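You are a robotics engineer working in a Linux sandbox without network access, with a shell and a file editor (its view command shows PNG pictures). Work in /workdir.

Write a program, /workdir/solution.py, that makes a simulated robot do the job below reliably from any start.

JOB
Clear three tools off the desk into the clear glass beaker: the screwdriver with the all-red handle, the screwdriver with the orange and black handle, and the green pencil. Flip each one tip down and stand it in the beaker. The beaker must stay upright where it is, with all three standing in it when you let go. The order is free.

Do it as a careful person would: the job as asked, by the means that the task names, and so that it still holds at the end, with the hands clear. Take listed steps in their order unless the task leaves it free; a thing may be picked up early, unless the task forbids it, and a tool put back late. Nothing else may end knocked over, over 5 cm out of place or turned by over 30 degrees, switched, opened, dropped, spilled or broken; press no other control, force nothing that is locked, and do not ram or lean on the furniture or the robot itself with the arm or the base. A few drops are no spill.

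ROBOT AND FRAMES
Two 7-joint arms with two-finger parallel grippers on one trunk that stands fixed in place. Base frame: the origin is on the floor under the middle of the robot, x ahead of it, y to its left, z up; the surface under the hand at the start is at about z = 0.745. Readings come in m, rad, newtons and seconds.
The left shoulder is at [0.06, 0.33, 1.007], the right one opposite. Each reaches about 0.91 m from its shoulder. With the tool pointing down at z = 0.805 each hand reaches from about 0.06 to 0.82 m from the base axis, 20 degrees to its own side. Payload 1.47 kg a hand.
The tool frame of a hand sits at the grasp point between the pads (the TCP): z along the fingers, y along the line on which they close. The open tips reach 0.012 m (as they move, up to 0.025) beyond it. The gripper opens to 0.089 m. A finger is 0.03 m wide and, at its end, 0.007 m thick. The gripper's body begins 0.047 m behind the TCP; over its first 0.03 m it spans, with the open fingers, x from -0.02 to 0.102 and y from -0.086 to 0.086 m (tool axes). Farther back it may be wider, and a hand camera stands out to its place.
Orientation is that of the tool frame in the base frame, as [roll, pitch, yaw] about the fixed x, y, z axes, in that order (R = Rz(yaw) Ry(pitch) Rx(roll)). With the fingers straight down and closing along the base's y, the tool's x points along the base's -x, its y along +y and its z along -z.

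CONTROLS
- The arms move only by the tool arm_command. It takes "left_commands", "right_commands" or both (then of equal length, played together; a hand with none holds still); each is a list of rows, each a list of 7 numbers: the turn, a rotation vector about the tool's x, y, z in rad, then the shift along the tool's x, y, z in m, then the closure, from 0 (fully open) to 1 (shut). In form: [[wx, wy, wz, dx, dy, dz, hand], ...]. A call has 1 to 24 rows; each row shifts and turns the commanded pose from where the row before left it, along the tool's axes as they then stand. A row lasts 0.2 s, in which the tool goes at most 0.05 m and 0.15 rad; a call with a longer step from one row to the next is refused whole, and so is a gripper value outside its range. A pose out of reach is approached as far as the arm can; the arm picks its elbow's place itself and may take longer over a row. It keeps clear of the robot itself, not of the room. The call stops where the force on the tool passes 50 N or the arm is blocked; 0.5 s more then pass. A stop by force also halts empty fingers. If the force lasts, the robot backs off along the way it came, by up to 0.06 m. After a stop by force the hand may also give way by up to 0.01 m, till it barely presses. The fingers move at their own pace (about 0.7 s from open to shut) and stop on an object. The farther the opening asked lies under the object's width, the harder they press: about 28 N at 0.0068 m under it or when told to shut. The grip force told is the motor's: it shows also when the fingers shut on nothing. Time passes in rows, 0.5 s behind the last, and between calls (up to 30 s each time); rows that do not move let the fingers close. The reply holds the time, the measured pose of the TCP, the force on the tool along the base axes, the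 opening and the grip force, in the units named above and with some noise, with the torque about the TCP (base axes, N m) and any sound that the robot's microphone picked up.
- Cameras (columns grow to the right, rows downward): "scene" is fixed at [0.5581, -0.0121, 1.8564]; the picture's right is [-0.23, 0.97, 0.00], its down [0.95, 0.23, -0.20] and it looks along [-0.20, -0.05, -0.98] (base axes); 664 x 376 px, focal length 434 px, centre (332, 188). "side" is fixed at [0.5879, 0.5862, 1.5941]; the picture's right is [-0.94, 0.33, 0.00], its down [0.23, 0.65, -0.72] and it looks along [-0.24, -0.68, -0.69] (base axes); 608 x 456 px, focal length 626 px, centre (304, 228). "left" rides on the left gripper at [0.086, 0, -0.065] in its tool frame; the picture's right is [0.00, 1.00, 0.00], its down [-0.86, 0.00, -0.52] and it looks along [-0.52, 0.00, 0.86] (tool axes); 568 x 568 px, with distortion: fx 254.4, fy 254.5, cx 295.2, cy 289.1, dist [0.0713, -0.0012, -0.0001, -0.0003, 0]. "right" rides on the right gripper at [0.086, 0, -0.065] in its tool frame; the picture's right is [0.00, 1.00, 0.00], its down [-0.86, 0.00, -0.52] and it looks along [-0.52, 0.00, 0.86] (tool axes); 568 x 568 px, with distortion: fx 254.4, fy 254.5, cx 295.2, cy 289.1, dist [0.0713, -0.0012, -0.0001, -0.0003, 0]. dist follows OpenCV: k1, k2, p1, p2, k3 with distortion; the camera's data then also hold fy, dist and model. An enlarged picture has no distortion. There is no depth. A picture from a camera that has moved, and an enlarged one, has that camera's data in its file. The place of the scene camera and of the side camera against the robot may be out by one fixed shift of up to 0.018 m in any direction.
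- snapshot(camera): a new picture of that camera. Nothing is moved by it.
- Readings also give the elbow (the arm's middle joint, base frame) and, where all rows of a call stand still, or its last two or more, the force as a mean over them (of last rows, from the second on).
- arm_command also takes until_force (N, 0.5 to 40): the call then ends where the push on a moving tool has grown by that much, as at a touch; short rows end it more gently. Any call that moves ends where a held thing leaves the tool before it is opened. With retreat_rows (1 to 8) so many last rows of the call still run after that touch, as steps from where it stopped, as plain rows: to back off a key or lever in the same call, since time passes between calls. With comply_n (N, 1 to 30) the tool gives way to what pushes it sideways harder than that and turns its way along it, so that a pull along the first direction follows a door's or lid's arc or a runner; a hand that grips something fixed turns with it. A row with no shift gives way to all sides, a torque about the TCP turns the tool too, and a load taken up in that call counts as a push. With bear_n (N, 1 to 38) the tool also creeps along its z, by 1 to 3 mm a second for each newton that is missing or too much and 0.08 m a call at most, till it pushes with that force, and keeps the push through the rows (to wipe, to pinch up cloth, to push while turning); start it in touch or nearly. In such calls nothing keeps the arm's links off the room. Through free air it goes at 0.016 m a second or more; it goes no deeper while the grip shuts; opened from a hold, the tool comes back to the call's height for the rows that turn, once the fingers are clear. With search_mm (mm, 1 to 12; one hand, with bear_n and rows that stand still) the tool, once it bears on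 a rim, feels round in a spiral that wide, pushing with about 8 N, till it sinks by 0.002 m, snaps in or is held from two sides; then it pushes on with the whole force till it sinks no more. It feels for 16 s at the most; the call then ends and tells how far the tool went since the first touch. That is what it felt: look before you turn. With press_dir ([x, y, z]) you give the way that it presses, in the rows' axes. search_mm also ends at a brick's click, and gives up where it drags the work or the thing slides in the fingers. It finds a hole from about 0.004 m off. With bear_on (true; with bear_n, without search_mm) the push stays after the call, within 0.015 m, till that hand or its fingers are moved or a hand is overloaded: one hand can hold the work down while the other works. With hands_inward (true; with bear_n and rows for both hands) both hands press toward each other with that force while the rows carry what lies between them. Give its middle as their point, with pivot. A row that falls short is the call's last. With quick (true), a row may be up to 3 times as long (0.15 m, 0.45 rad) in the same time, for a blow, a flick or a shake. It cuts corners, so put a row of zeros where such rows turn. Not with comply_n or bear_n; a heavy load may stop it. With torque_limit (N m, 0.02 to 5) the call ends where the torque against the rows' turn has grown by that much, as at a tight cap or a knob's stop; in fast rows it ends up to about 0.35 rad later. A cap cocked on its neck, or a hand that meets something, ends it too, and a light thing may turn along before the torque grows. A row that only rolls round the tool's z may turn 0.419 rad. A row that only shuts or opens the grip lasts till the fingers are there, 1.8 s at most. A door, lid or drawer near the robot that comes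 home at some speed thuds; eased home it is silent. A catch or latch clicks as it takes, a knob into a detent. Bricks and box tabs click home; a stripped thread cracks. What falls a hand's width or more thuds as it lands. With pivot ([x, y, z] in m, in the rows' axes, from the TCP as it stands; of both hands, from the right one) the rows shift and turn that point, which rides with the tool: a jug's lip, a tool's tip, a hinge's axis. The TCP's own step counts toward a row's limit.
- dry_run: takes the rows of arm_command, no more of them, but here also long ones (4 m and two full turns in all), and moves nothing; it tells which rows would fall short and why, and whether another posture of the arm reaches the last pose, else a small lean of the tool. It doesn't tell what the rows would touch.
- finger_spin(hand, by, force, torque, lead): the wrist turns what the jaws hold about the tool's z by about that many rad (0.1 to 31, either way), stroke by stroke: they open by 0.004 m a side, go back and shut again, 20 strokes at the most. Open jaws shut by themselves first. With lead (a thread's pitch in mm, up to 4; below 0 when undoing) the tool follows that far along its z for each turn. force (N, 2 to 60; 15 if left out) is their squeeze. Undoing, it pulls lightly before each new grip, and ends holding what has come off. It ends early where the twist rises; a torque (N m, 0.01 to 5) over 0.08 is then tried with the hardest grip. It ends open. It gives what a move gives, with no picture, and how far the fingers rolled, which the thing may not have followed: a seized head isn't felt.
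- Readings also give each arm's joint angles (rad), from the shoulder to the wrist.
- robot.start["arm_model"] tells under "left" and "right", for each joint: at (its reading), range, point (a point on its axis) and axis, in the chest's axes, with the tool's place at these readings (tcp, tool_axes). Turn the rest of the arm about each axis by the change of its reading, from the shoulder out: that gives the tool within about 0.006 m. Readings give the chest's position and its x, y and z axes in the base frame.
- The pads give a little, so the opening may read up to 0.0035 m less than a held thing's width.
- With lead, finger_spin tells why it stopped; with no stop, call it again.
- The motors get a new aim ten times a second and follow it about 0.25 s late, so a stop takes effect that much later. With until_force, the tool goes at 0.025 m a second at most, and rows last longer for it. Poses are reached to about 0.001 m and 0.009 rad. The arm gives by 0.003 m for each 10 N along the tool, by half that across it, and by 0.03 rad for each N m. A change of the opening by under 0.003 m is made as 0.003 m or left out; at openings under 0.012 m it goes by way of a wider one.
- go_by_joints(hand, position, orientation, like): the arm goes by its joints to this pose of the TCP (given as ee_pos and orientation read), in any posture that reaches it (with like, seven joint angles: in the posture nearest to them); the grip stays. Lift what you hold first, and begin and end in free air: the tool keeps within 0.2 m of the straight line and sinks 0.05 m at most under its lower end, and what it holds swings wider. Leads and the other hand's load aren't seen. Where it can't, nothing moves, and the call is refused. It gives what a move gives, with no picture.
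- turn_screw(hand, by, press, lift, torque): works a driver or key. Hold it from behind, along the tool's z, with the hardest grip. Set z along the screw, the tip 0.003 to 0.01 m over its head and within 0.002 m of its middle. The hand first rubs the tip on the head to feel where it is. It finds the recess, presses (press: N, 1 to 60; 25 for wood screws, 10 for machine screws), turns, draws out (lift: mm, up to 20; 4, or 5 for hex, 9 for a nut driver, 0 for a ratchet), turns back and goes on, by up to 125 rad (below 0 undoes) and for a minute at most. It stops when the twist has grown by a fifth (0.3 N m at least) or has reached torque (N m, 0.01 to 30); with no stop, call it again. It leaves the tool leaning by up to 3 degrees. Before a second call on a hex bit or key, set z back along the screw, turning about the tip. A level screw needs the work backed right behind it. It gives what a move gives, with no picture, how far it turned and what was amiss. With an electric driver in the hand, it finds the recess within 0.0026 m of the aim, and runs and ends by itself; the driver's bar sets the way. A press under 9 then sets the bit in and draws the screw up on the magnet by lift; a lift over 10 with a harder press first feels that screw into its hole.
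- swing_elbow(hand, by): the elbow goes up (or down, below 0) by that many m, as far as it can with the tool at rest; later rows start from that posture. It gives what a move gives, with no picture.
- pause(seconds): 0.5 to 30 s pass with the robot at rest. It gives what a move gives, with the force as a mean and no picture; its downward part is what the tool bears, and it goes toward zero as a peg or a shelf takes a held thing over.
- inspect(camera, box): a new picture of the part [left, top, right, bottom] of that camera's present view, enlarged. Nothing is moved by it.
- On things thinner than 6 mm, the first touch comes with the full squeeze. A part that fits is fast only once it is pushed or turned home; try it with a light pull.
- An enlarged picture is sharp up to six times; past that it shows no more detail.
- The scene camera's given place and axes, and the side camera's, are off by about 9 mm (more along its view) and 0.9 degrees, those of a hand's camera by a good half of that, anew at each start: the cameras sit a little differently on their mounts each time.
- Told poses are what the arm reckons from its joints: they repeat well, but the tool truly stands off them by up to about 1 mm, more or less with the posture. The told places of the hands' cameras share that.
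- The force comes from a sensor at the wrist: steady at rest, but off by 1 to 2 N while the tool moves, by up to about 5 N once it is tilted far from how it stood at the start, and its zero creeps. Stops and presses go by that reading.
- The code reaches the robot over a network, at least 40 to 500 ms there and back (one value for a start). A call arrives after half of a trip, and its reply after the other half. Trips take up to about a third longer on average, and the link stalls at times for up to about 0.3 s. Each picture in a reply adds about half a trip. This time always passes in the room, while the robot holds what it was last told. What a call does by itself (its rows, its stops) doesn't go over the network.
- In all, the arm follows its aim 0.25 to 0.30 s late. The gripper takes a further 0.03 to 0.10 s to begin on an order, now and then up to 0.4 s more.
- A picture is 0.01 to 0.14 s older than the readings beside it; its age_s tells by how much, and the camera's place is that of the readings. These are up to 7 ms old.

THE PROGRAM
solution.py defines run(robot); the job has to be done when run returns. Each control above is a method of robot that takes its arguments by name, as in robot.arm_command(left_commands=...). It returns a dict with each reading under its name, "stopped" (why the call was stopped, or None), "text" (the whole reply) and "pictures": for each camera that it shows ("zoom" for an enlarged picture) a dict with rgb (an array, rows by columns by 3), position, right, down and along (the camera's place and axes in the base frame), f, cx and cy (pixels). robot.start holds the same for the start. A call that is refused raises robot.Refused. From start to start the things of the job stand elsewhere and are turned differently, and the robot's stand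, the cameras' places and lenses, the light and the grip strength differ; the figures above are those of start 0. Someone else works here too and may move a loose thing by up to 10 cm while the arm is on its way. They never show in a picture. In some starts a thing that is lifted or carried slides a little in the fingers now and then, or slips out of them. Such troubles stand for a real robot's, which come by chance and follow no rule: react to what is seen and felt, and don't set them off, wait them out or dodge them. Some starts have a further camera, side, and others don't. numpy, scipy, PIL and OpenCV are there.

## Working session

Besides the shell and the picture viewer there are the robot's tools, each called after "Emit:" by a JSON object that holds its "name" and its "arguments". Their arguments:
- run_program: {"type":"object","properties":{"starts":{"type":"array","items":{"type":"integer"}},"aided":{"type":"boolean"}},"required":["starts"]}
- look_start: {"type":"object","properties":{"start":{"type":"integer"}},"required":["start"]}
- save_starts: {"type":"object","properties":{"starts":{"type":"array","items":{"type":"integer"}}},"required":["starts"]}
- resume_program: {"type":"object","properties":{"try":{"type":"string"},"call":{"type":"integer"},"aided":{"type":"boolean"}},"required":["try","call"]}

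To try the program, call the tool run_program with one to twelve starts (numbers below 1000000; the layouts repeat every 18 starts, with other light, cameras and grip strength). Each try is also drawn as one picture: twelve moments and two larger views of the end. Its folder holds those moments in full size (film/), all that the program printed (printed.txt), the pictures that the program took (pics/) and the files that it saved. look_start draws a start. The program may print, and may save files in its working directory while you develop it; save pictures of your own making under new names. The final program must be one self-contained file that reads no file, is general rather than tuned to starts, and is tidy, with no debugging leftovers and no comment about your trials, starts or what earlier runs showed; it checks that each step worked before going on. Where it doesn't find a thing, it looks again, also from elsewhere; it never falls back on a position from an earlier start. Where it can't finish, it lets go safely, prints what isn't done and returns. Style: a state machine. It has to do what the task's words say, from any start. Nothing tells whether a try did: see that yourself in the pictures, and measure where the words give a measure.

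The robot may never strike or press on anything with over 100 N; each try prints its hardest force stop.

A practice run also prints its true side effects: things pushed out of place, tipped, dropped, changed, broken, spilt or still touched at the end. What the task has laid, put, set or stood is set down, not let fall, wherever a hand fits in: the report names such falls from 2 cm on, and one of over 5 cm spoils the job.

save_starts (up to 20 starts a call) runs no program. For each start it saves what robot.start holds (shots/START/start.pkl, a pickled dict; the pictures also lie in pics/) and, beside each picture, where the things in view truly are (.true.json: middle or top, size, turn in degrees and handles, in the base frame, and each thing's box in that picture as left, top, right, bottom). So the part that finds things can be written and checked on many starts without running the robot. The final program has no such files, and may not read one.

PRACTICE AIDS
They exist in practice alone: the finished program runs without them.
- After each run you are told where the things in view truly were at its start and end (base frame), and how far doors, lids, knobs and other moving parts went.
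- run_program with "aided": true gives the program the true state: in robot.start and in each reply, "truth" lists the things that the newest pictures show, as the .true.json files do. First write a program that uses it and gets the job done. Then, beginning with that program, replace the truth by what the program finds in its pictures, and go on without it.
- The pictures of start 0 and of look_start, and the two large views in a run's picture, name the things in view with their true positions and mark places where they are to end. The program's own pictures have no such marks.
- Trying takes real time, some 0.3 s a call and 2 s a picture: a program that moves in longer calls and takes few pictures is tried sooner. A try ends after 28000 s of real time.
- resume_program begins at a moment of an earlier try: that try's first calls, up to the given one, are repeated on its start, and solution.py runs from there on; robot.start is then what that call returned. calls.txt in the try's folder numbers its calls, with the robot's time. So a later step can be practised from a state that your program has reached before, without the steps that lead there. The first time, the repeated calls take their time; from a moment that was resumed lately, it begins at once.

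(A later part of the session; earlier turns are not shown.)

```bash
cd /workdir && cat src/i_job.py
```

```text
# ------------------------------------------------------------------ the job

# For the left hand, mirrored for the right: the camera's place, what it looks at, and what is up in its picture.
SURVEY_VIEWS = [((0.36, 0.30, 1.15), (0.34, 0.24, DESK_Z), (0, -1, 0)),
                ((0.50, 0.20, 1.15), (0.42, 0.20, DESK_Z), (1, 0, 0)),
                ((0.27, 0.08, 1.12), (0.38, 0.12, DESK_Z), (-1, -0.6, 0))]
FURTHER_VIEWS = [((0.62, 0.25, 1.2), (0.64, 0.25, DESK_Z), (1, 0, 0)),
                 ((0.40, 0.00, 1.2), (0.36, 0.00, DESK_Z), (0, -1, 0)),
                 ((0.64, 0.05, 1.2), (0.66, 0.05, DESK_Z), (1, -0.5, 0)),
                 ((0.42, 0.48, 1.2), (0.36, 0.48, DESK_Z), (1, 0, 0))]
CHECK_VIEWS = [(0.12, 0.18), (-0.13, 0.15), (0.02, 0.23)]    # ahead of and beside the beaker
ANY_TOP = heading(np.arange(0, 2 * np.pi, np.pi / 6))
MOST_TRIES = 10         # for each tool
MOST_CARRIES = 3        # for each grasp
MOST_SEARCHES = 2
MOST_TROUBLES = 20
BEAKER = "glass beaker"


class Job:
    """The state machine. Each state does one step, checks it and returns the next state."""

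    def __init__(self, robot):
        self.rig, self.room = Rig(robot), Room()
        self.planner = Planner(self.rig, self.room)
        self.refusal = robot.Refused
        self.calibrated = False
        self.studied = []           # places among the clutter that have been looked at from all sides
        self.unseen = set()         # names of the things whose place no picture has confirmed
        self.tries = dict.fromkeys(KINDS, 0)
        self.searches = self.troubles = 0
        self.hand = self.kind = self.grasp = self.hover = self.choice = None
        self.carries = 0            # how often the tool in hand has been taken to the beaker

    def run(self):
        state = self.survey
        while state is not None:
            try:
                state = state()
            except (Trouble, self.refusal) as trouble:
                print(f"{state.__name__}: {trouble}")
                self.troubles += 1
                state = self.recover if self.troubles < MOST_TROUBLES else self.give_up
        self.report()

    # ---- states

    def survey(self):
        """Finds the beaker and the tools; where one is missing, looks from further places."""
        room = self.room
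        room.pictures = self.tour(SURVEY_VIEWS)
        if not self.calibrated:
            self.calibrated = calibrate(room.pictures, list(self.rig.lenses.values())) > 100
        self.take_stock()
        if self.unseen:
            room.pictures += self.tour(FURTHER_VIEWS)
            self.take_stock()
        if BEAKER in self.unseen:
            return self.search
        room.clutter.carve(room.pictures, room.lying.values())
        return self.carry if self.holding() else self.choose

    def search(self):
        """Has the survey made anew, from other places, while something is missing."""
        self.searches += 1
        return self.survey if self.searches <= MOST_SEARCHES else self.give_up

    def choose(self):
        """Picks the next tool, and the hand and grasp that get it into the beaker most easily."""
        waiting = [kind for kind in KINDS if kind in self.room.lying and self.tries[kind] < MOST_TRIES]
        if not waiting:
            return self.search if self.unseen else self.finish
        for kind in waiting:
            self.study_surroundings(kind)
            plan = self.planner.approach(self.room.lying[kind], variety=2 * max(self.tries[kind] - 2, 0))
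            if plan is not None:
                self.hand, self.grasp, self.hover, move_first = plan
                self.kind, self.carries = kind, MOST_CARRIES if move_first else 0
                self.tries[kind] += 1
                return self.reach
        for kind in waiting:
            self.tries[kind] += MOST_TRIES // 3
        self.studied.clear()
        raise Trouble("neither hand has room to take the " + " or the ".join(kind.name for kind in waiting))

    def reach(self):
        """Brings the hand over the tool and makes sure that things are still where they were."""
        self.park(other(self.hand))
        self.rig.set_gap(self.hand, self.grasp.opening)
        self.travel(self.hand, self.hover)
        picture, expected = self.rig.look(self.hand), self.room.lying[self.kind]
        rod = self.find_again(expected, [picture]) or search_lying(self.kind, [picture])
        if rod is None:
            raise Trouble(f"the {self.kind.name} is no longer where it was")
        self.room.lying[self.kind] = rod
        if self.beaker_moved([picture]):
            return self.survey
        return self.take if rod.distance_to(expected) < 0.012 else self.choose

    def take(self):
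        """Goes down to the tool, looking again on the way, and shuts the fingers on it."""
        rig, hand, grasp, rod = self.rig, self.hand, self.grasp, self.room.lying[self.kind]
        if not rig.reaches(hand, grasp.path(rod)[1:]):
            return self.choose
        rig.move(hand, [grasp.pose(rod, 0.13)])
        for back, shift in ((0.06, 0.005), (0.012, 0.005), (0.0, 0.002)):
            if self.planner.grasp_gap(grasp, rod) < 0:
                raise Trouble(f"there is too little room beside the {self.kind.name}")
            stopped = rig.glide(hand, [grasp.pose(rod, back)], shift, touch=4)
            if stopped and np.linalg.norm(rig.pose(hand).p - grasp.pose(rod).p) > 0.004:
                raise Trouble(f"the hand met something on its way down to the {self.kind.name}")
            if back:
                expected, rod = rod, self.find_again(rod, [rig.look(hand)])
                if rod is None or rod.distance_to(expected) > 0.015:
                    raise Trouble(f"the {self.kind.name} has been moved")
                self.room.lying[self.kind] = rod
        if stopped:
            rig.glide(hand, [rig.pose(hand).shifted(0.001 * UP)])
        rig.set_gap(hand, 0)
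        if not rig.grips(hand, self.kind):
            raise Trouble(f"the fingers did not shut on the {self.kind.name}")
        held = self.room.lying.pop(self.kind).seen_from(rig.pose(hand))
        rig.load[hand] = Rod(self.kind, held.tip * [1, 0, 1], unit(held.axis * [1, 0, 1]))
        return self.lift

    def lift(self):
        """Raises the tool along the way that the hand came, and sees how it sits in the fingers."""
        rig, hand = self.rig, self.hand
        rod = rig.load[hand].at(rig.pose(hand))
        rig.move(hand, [self.grasp.pose(rod, 0.02)], 0.004)
        rig.move(hand, [self.grasp.pose(rod, 0.13), self.grasp.hover(rod)], 0.015)
        self.see_load([rig.look(hand)])
        return self.carry

    def carry(self):
        """Turns the tool tip down over the beaker, and brings the other hand's camera to watch."""
        rig, hand = self.rig, self.hand
        self.carries += 1
        if self.carries > MOST_CARRIES:
            return self.set_aside
        self.park(other(hand))
        neighbour = rig.body(other(hand))
        cost, self.choice, joints = self.planner.insertion(hand, rig.load[hand], rig.joints(hand), neighbour)
        if not np.isfinite(cost):
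            return self.set_aside
        self.travel(hand, joints)
        return self.aim

    def aim(self):
        """Measures beaker and tool from both hands, and brings the tip just over the rim."""
        for _ in range(3):
            lookout = self.planner.lookout(other(self.hand), self.way())
            if lookout is not None:
                self.travel(other(self.hand), lookout)
            before = self.room.beaker
            if self.watch():
                break
        else:
            return self.survey
        if (np.linalg.norm(self.room.beaker - before) > 0.02 or not self.adjust()
                or not self.rig.reaches(self.hand, self.way().poses()[1:])):
            return self.carry
        self.rig.move(self.hand, [self.way().entry.shifted(0.02 * UP)], 0.012)
        return self.insert

    def insert(self):
        """Lowers the tool until its tip touches the beaker's floor."""
        rig, hand = self.rig, self.hand
        for share in (0.0, 0.45, 0.85):
            before = self.room.beaker
            if not self.watch() or np.linalg.norm(self.room.beaker - before) > 0.01 or not self.adjust():
                raise Trouble("the way into the beaker is not as it was")
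            way = self.way()
            rig.move(hand, [way.entry.towards(way.seated, share)], 0.005, touch=3)
        touched = rig.glide(hand, [way.seated.shifted(0.004 * UP), way.seated.shifted(-0.01 * UP)], 0.002, touch=2)
        self.check_grip()
        if abs(rig.load[hand].at(rig.pose(hand)).tip[2] - FLOOR_Z) > 0.006:
            self.watch()
        if not touched or abs(rig.load[hand].at(rig.pose(hand)).tip[2] - FLOOR_Z) > 0.01:
            raise Trouble(f"the tip of the {self.kind.name} did not come to rest on the beaker's floor")
        return self.release

    def release(self):
        """Lets the tool lean on the rim and draws the fingers back from it."""
        rig, hand, pose = self.rig, self.hand, self.rig.pose(self.hand)
        rig.set_gap(hand, self.kind.width + RELEASE_PLAY)
        self.room.standing[self.kind], rig.load[hand] = rig.load[hand].at(pose), None
        self.unseen.add(self.kind.name)
        rig.move(hand, [pose.shifted(-0.04 * pose.R[:, 2])], 0.005)
        self.raise_hand(hand)
        return self.check

    def check(self):
        """Sees from both hands that all that has been put into the beaker stands in it."""
        room, pictures = self.room, [self.rig.look(other(self.hand))]
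        for ahead, aside in CHECK_VIEWS:
            for hand in (self.hand, other(self.hand)):
                eye = room.beaker + [ahead, aside * side_of(hand), 0.39]
                pictures += self.view(hand, eye, room.beaker + 0.1 * UP, ANY_TOP)
            self.beaker_moved(pictures[-2:])
            found = {kind: self.find_standing(kind, pictures, guess) for kind, guess in room.standing.items()}
            if all(found.values()):
                room.standing = found
                self.unseen -= {kind.name for kind in found}
                return self.choose
        return self.survey

    def set_aside(self):
        """Lays the tool in hand down on a free place, to take it anew."""
        self.lay_down()
        rod = self.find_again(self.room.lying[self.kind], [self.rig.look(self.hand)])
        if rod is None:
            return self.survey
        self.room.lying[self.kind] = rod
        return self.choose

    def recover(self):
        """Gets both hands up and clear after a step has failed, then takes stock again."""
        self.clear_hands()
        return self.survey

    def give_up(self):
        """Puts down what is held and clears away, as far as that can be done."""
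        for step in (self.clear_hands, self.lay_down, self.finish):
            try:
                step()
            except (Trouble, self.refusal) as trouble:
                print(f"giving up: {trouble}")

    def finish(self):
        """Takes both hands well away from the beaker."""
        for hand in HANDS:
            self.park(hand)

    def report(self):
        left = [kind.name for kind in KINDS if kind not in self.room.standing and kind.name not in self.unseen]
        stood = [kind.name for kind in self.room.standing]
        for name in sorted(self.unseen):
            print(f"Not sure: the {name} was stood in the beaker but can't be made out there." if name in stood
                  else f"Not done: the {name} was not found.")
        for name in left:
            print(f"Not done: the {name} has not been stood in the beaker.")
        if not left and not self.unseen:
            print("All three tools stand tip down in the beaker.")

    # ---- moving

    def travel(self, hand, goal):
        """A long move, high over the desk; where the arm refuses or strays, the way is planned anew."""
        self.raise_hand(hand)
        for detour in (False, False, True, True):
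            if all(self.rig.swing(hand, leg) for leg in self.planner.route(hand, goal, detour)):
                return
        raise Trouble(f"the {hand} arm does not follow the ways found for it")

    def park(self, hand):
        pose = Pose(np.array([0.27, 0.52 * side_of(hand), 1.1]), frame(-UP, np.array([0.0, -side_of(hand), 0.0])))
        if np.linalg.norm(self.rig.pose(hand).p - pose.p) > 0.03:
            joints = self.planner.posture(hand, [pose], self.rig.shape(hand), self.rig.body(other(hand)))[1]
            if joints is not None:
                self.travel(hand, joints)

    def raise_hand(self, hand):
        rig = self.rig
        if lowest(rig.shape(hand).at(rig.pose(hand))) < TRAVEL_Z - 0.01:
            way = next((way for way in self.planner.escapes(hand) if rig.reaches(hand, way)), None)
            if way is None:
                raise Trouble(f"there is no way up for the {hand} hand")
            rig.move(hand, way, 0.012)

    def clear_hands(self):
        rig = self.rig
        for hand in HANDS:
            if rig.load[hand] and not rig.grips(hand, rig.load[hand].kind):
                print(f"The {rig.load[hand].kind.name} has slipped out of the fingers.")
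                rig.load[hand] = None
            elif not rig.load[hand] and rig.asked_gap[hand] == 0:
                rig.set_gap(hand, self.grasp.opening)
            self.raise_hand(hand)

    def lay_down(self):
        rig, hand = self.rig, self.hand
        if not self.holding():
            return
        self.park(other(hand))
        joints, pose = self.planner.lay_down(hand)
        self.travel(hand, joints)
        rig.move(hand, [pose.shifted(0.04 * UP)], 0.015)
        if not rig.glide(hand, [pose.shifted(0.01 * UP)], 0.005, touch=3):
            rig.glide(hand, [pose.shifted(-0.006 * UP)], 0.002, touch=3)
        rig.set_gap(hand, self.kind.width + 2 * RELEASE_PLAY)
        self.room.lying[self.kind], rig.load[hand] = rig.load[hand].at(rig.pose(hand)), None
        rig.move(hand, [rig.pose(hand).shifted(0.04 * UP)], 0.008)
        self.raise_hand(hand)

    def holding(self):
        return any(self.rig.load.values())

    def check_grip(self):
        if not self.rig.grips(self.hand, self.kind):
            raise Trouble(f"the {self.kind.name} is no longer held")

    def way(self):
        return insertions(self.choice[None], self.rig.load[self.hand], self.room.beaker)[0]

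    def adjust(self):
        choice = self.planner.adjusted(self.hand, self.choice)
        if choice is not None:
            self.choice = choice
        return choice is not None

    # ---- looking

    def view(self, hand, eye, target, tops):
        """The picture from that place as a list; empty if the hand can't get there."""
        joints = self.planner.station(hand, eye, target, tops)
        if joints is None:
            return []
        self.rig.set_gap(hand, FULL_GAP)
        self.travel(hand, joints)
        return [self.rig.look(hand)]

    def tour(self, views):
        """Pictures from these places by each free hand; with every search the places lie farther afield."""
        pictures = []
        for hand in HANDS:
            if not self.rig.load[hand]:
                self.park(other(hand))
                for eye, target, top in np.array(views) * [1, side_of(hand), 1]:
                    aside = 0.04 * self.searches * heading(RANDOM.uniform(0, 2 * np.pi), 1.2)
                    pictures += self.view(hand, eye + aside, target, [top])
        if not pictures:
            raise Trouble("no hand gets to a place to look from")
        return pictures

    def take_stock(self):
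        """Searches the survey's pictures for everything. An unseen tool in the beaker is still kept clear of."""
        room, pictures = self.room, self.room.pictures
        beaker = search_beaker(pictures)
        if beaker is None:
            self.unseen.add(BEAKER)
            return
        room.place_beaker(beaker)
        guesses, room.lying, room.standing, self.unseen = room.standing, {}, {}, set()
        for kind in KINDS:
            if self.holding() and kind is self.kind:
                continue
            flat, upright = search_lying(kind, pictures), self.find_standing(kind, pictures, guesses.get(kind))
            if upright and not (flat and likeness(flat[None], pictures) > likeness(upright[None], pictures)):
                room.standing[kind] = upright
            elif flat:
                room.lying[kind] = flat
            else:
                self.unseen.add(kind.name)
                if kind in guesses:
                    room.standing[kind] = guesses[kind]

    def study_surroundings(self, kind):
        """Looks from several sides at a tool that lies among the clutter, to learn how much room there is."""
        rod = self.room.lying[kind]
        place = rod.grip()
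        if (self.room.clutter.gap(Balls(place[None] + 0.1 * UP, np.zeros(1))) > 0.1
                or any(np.linalg.norm(place - known) < 0.03 for known in self.studied)):
            return
        hand = HANDS[int(place[1] < 0)]
        self.park(other(hand))
        pictures = []
        for offset in ((0.06, -0.07), (-0.08, -0.03), (0.0, 0.09), (0.03, 0.22)):
            pictures += self.view(hand, place + [*offset, 0.39], place, heading(np.radians([0, 30, -30])))
        self.room.lying[kind] = self.find_again(rod, pictures) or search_lying(kind, pictures) or rod
        self.room.clutter.carve(pictures, self.room.lying.values())
        self.studied.append(place)

    def find_again(self, rod, pictures):
        """The lying tool's place if it is at or near the expected one, else None."""
        rod = fit_lying(rod, pictures, 0.003)
        return rod if quality(rod, pictures) > GOOD else None

    def find_standing(self, kind, pictures, guess):
        """The tool's place if two pictures agree that it stands in the beaker, else None."""
        rod = search_standing(kind, self.room.beaker, pictures, guess)
        marks = evidence(rod, pictures, self.room.tools(without=kind))[1]
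        return rod if stands_in(rod, self.room.beaker) and (marks > 0.7 * GOOD).sum() >= 2 else None

    def beaker_moved(self, pictures):
        """Takes note if the pictures show the beaker's rim somewhere else."""
        room = self.room
        found = search_beaker(pictures, room.beaker[:2] - 0.17, room.beaker[:2] + 0.17)
        if (found is None or np.linalg.norm(found - room.beaker) < 0.008
                or beaker_quality(found, pictures) < 0.2 + beaker_quality(fit_beaker(room.beaker, pictures), pictures)):
            return False
        print("The beaker has been moved.")
        room.place_beaker(found)
        return True

    def see_load(self, pictures):
        """Updates where the tool sits in the fingers. Tells whether the pictures show it."""
        self.check_grip()
        pose = self.rig.pose(self.hand)
        held = fit_held(self.rig.load[self.hand], pose, pictures)
        seen = quality(held.at(pose), pictures) > GOOD
        if seen:
            self.rig.load[self.hand] = held
        return seen

    def watch(self):
        """Looks from both hands at the beaker and at the tool in hand. Tells whether both were seen."""
        room, pictures = self.room, [self.rig.look(other(self.hand)), self.rig.look(self.hand)]
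        seen = self.see_load(pictures)
        screens = room.tools() + self.rig.load[self.hand].at(self.rig.pose(self.hand)).balls()
        self.beaker_moved(pictures[:1])
        centre = fit_beaker(room.beaker, pictures)
        if beaker_quality(centre, pictures, screens) < 0.7 * GOOD:
            return False
        room.beaker = centre
        return seen


def run(robot):
    Job(robot).run()
```

```bash
cd /workdir && cat src/a_geometry.py src/b_tools.py src/c_arm.py
```

```text
"""Stands two screwdrivers and a pencil tip down in a glass beaker."""
import warnings
from dataclasses import dataclass
from functools import cache
from itertools import product

import cv2
import numpy as np
from scipy import ndimage
from scipy.optimize import least_squares
from scipy.spatial.transform import Rotation

HANDS = ("left", "right")
UP = np.array([0.0, 0.0, 1.0])
DESK_Z = 0.745
FULL_GAP = 0.0887
CAMERA_IN_HAND = np.array([0.086, 0.0, -0.065])
CAMERA_AXES_IN_HAND = np.array([[0.0, -0.856, -0.517], [1.0, 0.0, 0.0], [0.0, -0.517, 0.856]])

BEAKER_RADIUS = 0.035
BEAKER_INSIDE = 0.0325
RIM_Z = DESK_Z + 0.11
FLOOR_Z = DESK_Z + 0.01


class Trouble(Exception):
    """A step did not work out; the state machine decides what comes next."""


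# ------------------------------------------------------------------ geometry

def unit(v):
    v = np.asarray(v, float)
    return v / np.maximum(np.linalg.norm(v, axis=-1, keepdims=True), 1e-12)


def heading(azimuth, lean=np.pi / 2):
    """Unit vector that leans away from straight up towards the azimuth."""
    azimuth, lean = np.broadcast_arrays(azimuth, lean)
    return np.stack([np.sin(lean) * np.cos(azimuth), np.sin(lean) * np.sin(azimuth), np.cos(lean)], -1)


def frame(z, x):
    """Rotation with the given z axis and its x axis as near to x as possible."""
    z = unit(z)
    x = unit(x - z * np.sum(x * z, -1, keepdims=True))
    return np.stack([x, np.cross(z, x), z], -1)


def turn(axis, angle):
    skew = np.cross(np.eye(3), axis)
    angle = np.asarray(angle, float)[..., None, None]
    return np.eye(3) + np.sin(angle) * skew + (1 - np.cos(angle)) * (skew @ skew)


def rotvec(matrix):
    return Rotation.from_matrix(matrix).as_rotvec()


def wrap(angle):
    return (angle + np.pi) % (2 * np.pi) - np.pi


@dataclass
class Pose:
    """A frame (or a stack of frames) in the base frame."""
    p: np.ndarray
    R: np.ndarray

    def __getitem__(self, index):
        return Pose(self.p[index], self.R[index])

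    def shifted(self, by):
        return Pose(self.p + by, self.R)

    def place(self, points):
        return self.p[..., None, :] + points @ np.swapaxes(self.R, -1, -2)

    def towards(self, other, share):
        swing = Rotation.from_rotvec(share * rotvec(self.R.T @ other.R)).as_matrix()
        return Pose(self.p + share * (other.p - self.p), self.R @ swing)

    def steps_to(self, other, shift, angle):
        count = max(np.linalg.norm(other.p - self.p) / shift, np.linalg.norm(rotvec(self.R.T @ other.R)) / angle)
        count = max(1, int(np.ceil(count)))
        return [self.towards(other, (i + 1) / count) for i in range(count)]


def stacked(poses):
    return Pose(np.array([pose.p for pose in poses]), np.array([pose.R for pose in poses]))


@dataclass
class Balls:
    """A body as a set of spheres; the centres may carry leading axes for many placements."""
    centres: np.ndarray
    radii: np.ndarray

    def __add__(self, other):
        return Balls(np.concatenate([self.centres, other.centres], -2), np.concatenate([self.radii, other.radii]))

    def __getitem__(self, which):
        return Balls(self.centres[..., which, :], self.radii[which])

    def at(self, pose):
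        return Balls(pose.place(self.centres), self.radii)

    def gap_to(self, other):
        """Smallest distance to one fixed set of spheres, for each placement."""
        if not len(other.radii):
            return np.ones(self.centres.shape[:-2])
        flat = self.centres.reshape(-1, 3).astype(np.float32)
        fixed = other.centres.astype(np.float32)
        nearest = np.empty(len(flat), np.float32)
        for i in range(0, len(flat), 20000):
            part = flat[i:i + 20000]
            squares = (fixed ** 2).sum(1)[:, None] + (part ** 2).sum(1) - 2 * fixed @ part.T
            nearest[i:i + 20000] = (np.sqrt(np.maximum(squares, 0)) - other.radii[:, None].astype(np.float32)).min(0)
        return (nearest.reshape(self.centres.shape[:-1]) - self.radii).min(-1)


NO_BALLS = Balls(np.zeros((0, 3)), np.zeros(0))


# ------------------------------------------------------------------ the tools

GREEN, RED, ORANGE, PINK, DARK, PLAIN = range(6)


@dataclass(frozen=True)
class Kind:
    """One of the tools. Places on it are distances from its tip."""
    name: str
    outline: tuple    # (place, radius)
    bands: tuple      # (from, to, colour); the first one tells this tool from other things
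    grips: tuple      # where the fingers may take it to stand it in the beaker, best first
    holds: tuple      # where they may take it just to move it, best first
    width: float      # the opening that holds it
    height: float     # of its axis over the desk at the grip, as it lies
    slope: float

    @property
    def length(self):
        return self.outline[-1][0]

    def radius(self, place):
        return np.interp(place, *zip(*self.outline))


PENCIL = Kind("green pencil",
              outline=((0, 0.0006), (0.014, 0.0036), (0.173, 0.0036)),
              bands=((0.0145, 0.150, GREEN), (0.151, 0.163, PLAIN), (0.164, 0.173, PINK)),
              grips=(0.14, 0.13, 0.15), holds=(0.09, 0.06, 0.12, 0.035, 0.145),
              width=0.007, height=0.0036, slope=0.0)
RED_DRIVER = Kind("red screwdriver",
                  outline=((0, 0.002), (0.013, 0.0033), (0.071, 0.0035), (0.074, 0.0105), (0.080, 0.0108),
                           (0.087, 0.0071), (0.097, 0.0071), (0.132, 0.0108), (0.177, 0.0108), (0.187, 0.0085),
                           (0.191, 0.006)),
                  bands=((0.074, 0.191, RED), (0.014, 0.071, RED)),
                  grips=(0.15, 0.14, 0.16), holds=(0.135, 0.125, 0.115, 0.15, 0.165),
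                  width=0.023, height=0.0105, slope=0.0)
ORANGE_DRIVER = Kind("orange and black screwdriver",
                     outline=((0, 0.0015), (0.006, 0.003), (0.099, 0.003), (0.100, 0.0095), (0.103, 0.012),
                              (0.108, 0.013), (0.120, 0.0121), (0.127, 0.0126), (0.148, 0.016), (0.192, 0.016),
                              (0.198, 0.0148), (0.202, 0.0115), (0.204, 0.007)),
                     bands=((0.100, 0.124, ORANGE), (0.124, 0.186, DARK), (0.186, 0.204, ORANGE), (0.0, 0.097, PLAIN)),
                     grips=(0.16, 0.152, 0.168), holds=(0.155, 0.14, 0.17, 0.185),
                     width=0.033, height=0.016, slope=0.045)
KINDS = (PENCIL, ORANGE_DRIVER, RED_DRIVER)


@dataclass
class Rod:
    """A tool's place (or a stack of places): its tip, and the direction from there to its end."""
    kind: Kind
    tip: np.ndarray
    axis: np.ndarray

    def __getitem__(self, index):
        return Rod(self.kind, self.tip[index], self.axis[index])

    def points(self, places):
        return self.tip[..., None, :] + np.asarray(places)[:, None] * self.axis[..., None, :]

    def grip(self):
        return self.tip + self.kind.grips[0] * self.axis

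    def balls(self, step=0.007):
        places = np.arange(0.002, self.kind.length - 0.002, step)
        return Balls(self.points(places), self.kind.radius(places))

    def at(self, pose):
        return Rod(self.kind, pose.p + pose.R @ self.tip, pose.R @ self.axis)

    def seen_from(self, pose):
        return Rod(self.kind, (self.tip - pose.p) @ pose.R, self.axis @ pose.R)

    def distance_to(self, other):
        ends = (0, self.kind.length)
        return np.linalg.norm(self.points(ends) - other.points(ends), axis=-1).max()


def lying(kind, grip, yaw):
    """The tool at rest on the desk, with the middle of its grip over the given place."""
    axis = heading(yaw, np.pi / 2 - kind.slope)
    grip = grip * [1, 1, 0] + (DESK_Z + kind.height) * UP
    return Rod(kind, grip - kind.grips[0] * axis, axis)


# ------------------------------------------------------------------ the robot's body

def finger_reach(gap):
    """How far the finger tips stand beyond the TCP; they swing forward as they shut."""
    return np.sqrt(0.055 ** 2 - (gap / 2 - 0.009) ** 2) - 0.030


def hand_balls(gap):
    """The gripper and its camera in the tool frame; the first FINGER_BALLS are the finger plates."""
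    tip, half = finger_reach(gap), gap / 2
    rows = [(x, side * (half + out), tip - back, radius) for side in (-1, 1) for x in (-0.01, 0.0, 0.01)
            for out, back, radius in ((0.004, 0.005, 0.006), (0.007, 0.017, 0.0075), (0.007, 0.029, 0.0075))]
    for side in (-1, 1):
        knuckle, back = 0.0435 + 0.39 * gap, 0.069 + 0.17 * gap
        rows += [(x, side * (half + 0.007), tip - 0.045, 0.011) for x in (-0.006, 0.006)]
        rows += [(0, side * (half + 0.023), tip - 0.059, 0.011), (0, side * knuckle, tip - back, 0.011),
                 (0, side * (knuckle / 2 + 0.02), -0.074, 0.012), (0, side * 0.026, -0.072, 0.027),
                 (0, side * 0.021, -0.1, 0.031), (0, side * 0.012, -0.13, 0.038)]
        rows += [(x, side * y, -0.057, 0.011) for x in (-0.013, 0.013) for y in (0.013, 0.042)]
    rows += [(0, 0, -0.072, 0.027), (-0.043, 0, -0.1, 0.026), (0.046, 0, -0.117, 0.009), (0.06, 0, -0.108, 0.009),
             (0.074, 0, -0.098, 0.009), (0.092, 0, -0.078, 0.022), (0, 0, -0.165, 0.046), (0, 0, -0.205, 0.042),
             (0, 0, -0.245, 0.045)]
    rows = np.array(rows)
    return Balls(rows[:, :3], rows[:, 3])


FINGER_BALLS = 18


class Arm:
    """Kinematics of one arm, from the model that the robot gives."""

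    def __init__(self, start, hand):
        model = start["arm_model"][hand]
        origin, axes = np.array(start["chest position"]), np.array(start["chest axes"])
        self.zero = np.array(model["at"])
        self.low, self.high = np.array(model["range"]).T
        self.points = origin + np.array(model["point"]) @ axes
        self.axes = unit(np.array(model["axis"]) @ axes)
        self.tcp = origin + np.array(model["tcp"]) @ axes
        self.tool = Rotation.from_matrix((np.array(model["tool_axes"]) @ axes).T).as_matrix()
        upright, points, axes = self.forward(np.zeros((1, 7)))
        self.shoulder = points[0, 0]
        self.upper, self.fore = points[0, 3] - self.shoulder, points[0, 4] - points[0, 3]
        self.last, self.upright = upright.p[0] - points[0, 4], upright.R[0]
        self.signs = np.sign(axes[0].sum(1))

    def forward(self, joints):
        """Tool poses, and a point and the direction of each joint's axis, for rows of joint angles."""
        R, t = np.tile(np.eye(3), (len(joints), 1, 1)), np.zeros((len(joints), 3))
        points, axes = [], []
        for j in range(7):
            points.append(R @ self.points[j] + t)
            axes.append(R @ self.axes[j])
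            R = R @ turn(self.axes[j], joints[:, j] - self.zero[j])
            t = points[-1] - R @ self.points[j]
        return Pose(R @ self.tcp + t, R @ self.tool), np.stack(points, 1), np.stack(axes, 1)

    def pose(self, joints):
        return self.forward(joints[None])[0][0]

    def postures(self, pose, margin=0.2):
        """All sets of joint angles that reach the pose, in steps of the last joint (closed form)."""
        side = np.array([0.0, 1.0, 0.0])
        roll = np.tile(np.arange(self.low[6] + margin, self.high[6] - margin, 0.06), 2)
        branch = np.repeat([1.0, -1.0], len(roll) // 2)
        wrist_axes = pose.R @ self.upright.T @ turn(UP, -roll)
        reach = pose.p - wrist_axes @ self.last - self.shoulder
        a, b = np.linalg.norm(self.upper), np.linalg.norm(self.fore)
        cosine = ((reach ** 2).sum(1) - a * a - b * b) / (2 * a * b)
        bend = (np.arccos(np.clip(cosine, -1, 1)) + np.arctan2(self.upper[0], self.upper[2])
                - np.arctan2(self.fore[0], self.fore[2]))
        folded = self.upper + turn(side, bend) @ self.fore
        slant = bend - np.arctan2(folded[:, 0], folded[:, 2])
        along, hinge = unit(reach), wrist_axes[:, :, 1]
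        share = (along * hinge).sum(1)
        across = hinge - share[:, None] * along
        swivel = -share / (np.linalg.norm(across, axis=1) * np.tan(slant) + 1e-12)
        across = unit(across)
        sine = branch * np.sqrt(np.maximum(1 - swivel ** 2, 0))
        out = swivel[:, None] * across + sine[:, None] * np.cross(along, across)
        forearm = np.cos(slant)[:, None] * along + np.sin(slant)[:, None] * out
        elbow_axis = np.cross(along, out)
        fore_axes = np.stack([np.cross(elbow_axis, forearm), elbow_axis, forearm], -1)
        U, W = fore_axes @ turn(side, -bend), np.swapaxes(fore_axes, 1, 2) @ wrist_axes
        joints = np.stack([np.arctan2(U[:, 1, 2], U[:, 0, 2]), np.arccos(np.clip(U[:, 2, 2], -1, 1)),
                           np.arctan2(U[:, 2, 1], -U[:, 2, 0]), bend, np.arctan2(-W[:, 0, 1], W[:, 1, 1]),
                           np.arctan2(-W[:, 2, 0], W[:, 2, 2]), roll], 1)
        joints = joints[(np.abs(cosine) < 0.93) & (np.abs(swivel) < 1)]
        mirrored = wrap(joints * [1, -1, 1, 1, 1, 1, 1] + [np.pi, 0, np.pi, 0, 0, 0, 0])
        joints = np.concatenate([joints, mirrored]) * self.signs
        return joints[self.room_left(joints) > margin]

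    def room_left(self, joints):
        return np.minimum(joints - self.low, self.high - joints).min(-1)

    def awkwardness(self, joints):
        """Low for a raised elbow, an unturned wrist and joints far from their ends."""
        near_end = np.maximum(0.6 - np.minimum(joints - self.low, self.high - joints), 0)
        return (0.25 * joints[:, 0] ** 2 + 0.6 * joints[:, 2] ** 2 + 0.1 * joints[:, 4] ** 2
                + 1.5 * np.maximum(0.5 - joints[:, 5], 0) + 4 * (near_end ** 2).sum(1))

    def follow(self, joints, poses):
        """Joint angles (postures x poses x 7) along a tool path, and which postures get through smoothly."""
        track, fine = [], np.ones(len(joints), bool)
        for pose in poses:
            before = joints
            for _ in range(3):
                tool, points, axes = self.forward(joints)
                error = np.c_[pose.p - tool.p, 0.3 * rotvec(pose.R @ np.swapaxes(tool.R, 1, 2))]
                J = np.concatenate([np.cross(axes, tool.p[:, None] - points), 0.3 * axes], 2)
                damped = np.swapaxes(J, 1, 2) @ J + 1e-4 * np.eye(6)
                joints = joints + (J @ np.linalg.solve(damped, error[..., None]))[..., 0]
            fine &= (np.linalg.norm(error, axis=1) < 0.002) & (np.abs(joints - before).max(1) < 0.35)
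            track.append(joints)
        return np.stack(track, 1), fine

    def links(self, joints):
        """Tool poses and the spheres of the links; the first WRIST_BALLS lie beyond the forearm's bend."""
        tool, points, axes = self.forward(joints)
        shoulder, top, elbow, wrist = points[:, 0], points[:, 2], points[:, 3], points[:, 4]
        knee = wrist + axes[:, 4] * ((elbow - wrist) * axes[:, 4]).sum(1, keepdims=True)
        neck = tool.p - 0.22 * tool.R[:, :, 2]
        chain = [(wrist, neck, 0.5, 0.05), (wrist, knee, 0.0, 0.062), (wrist, knee, 0.2, 0.055),
                 (wrist, knee, 0.4, 0.055), (wrist, knee, 0.6, 0.06), (wrist, knee, 0.8, 0.07),
                 (knee, elbow, 0.5, 0.08), (knee, elbow, 1.0, 0.085), (top, shoulder, 0.2, 0.07),
                 (top, shoulder, 0.5, 0.07), (top, shoulder, 0.8, 0.09)]
        centres = np.stack([a + share * (b - a) for a, b, share, _ in chain], 1)
        return tool, Balls(centres, np.array([link[3] for link in chain]))

    def column(self):
        drops = np.array([0.0, 0.06, 0.12, 0.18, 0.24])
        return Balls(self.shoulder - drops[:, None] * UP, np.array([0.1, 0.08, 0.065, 0.065, 0.07]))


WRIST_BALLS = 4


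def in_view(gap):
    """The parts of a hand that stand in its own camera's way."""
    balls = hand_balls(gap)
    palm = Balls(np.array([[0.012, y, -0.066] for y in np.linspace(-0.045, 0.045, 7)]), np.full(7, 0.029))
    return balls[balls.centres[:, 0] < 0.04] + palm
```

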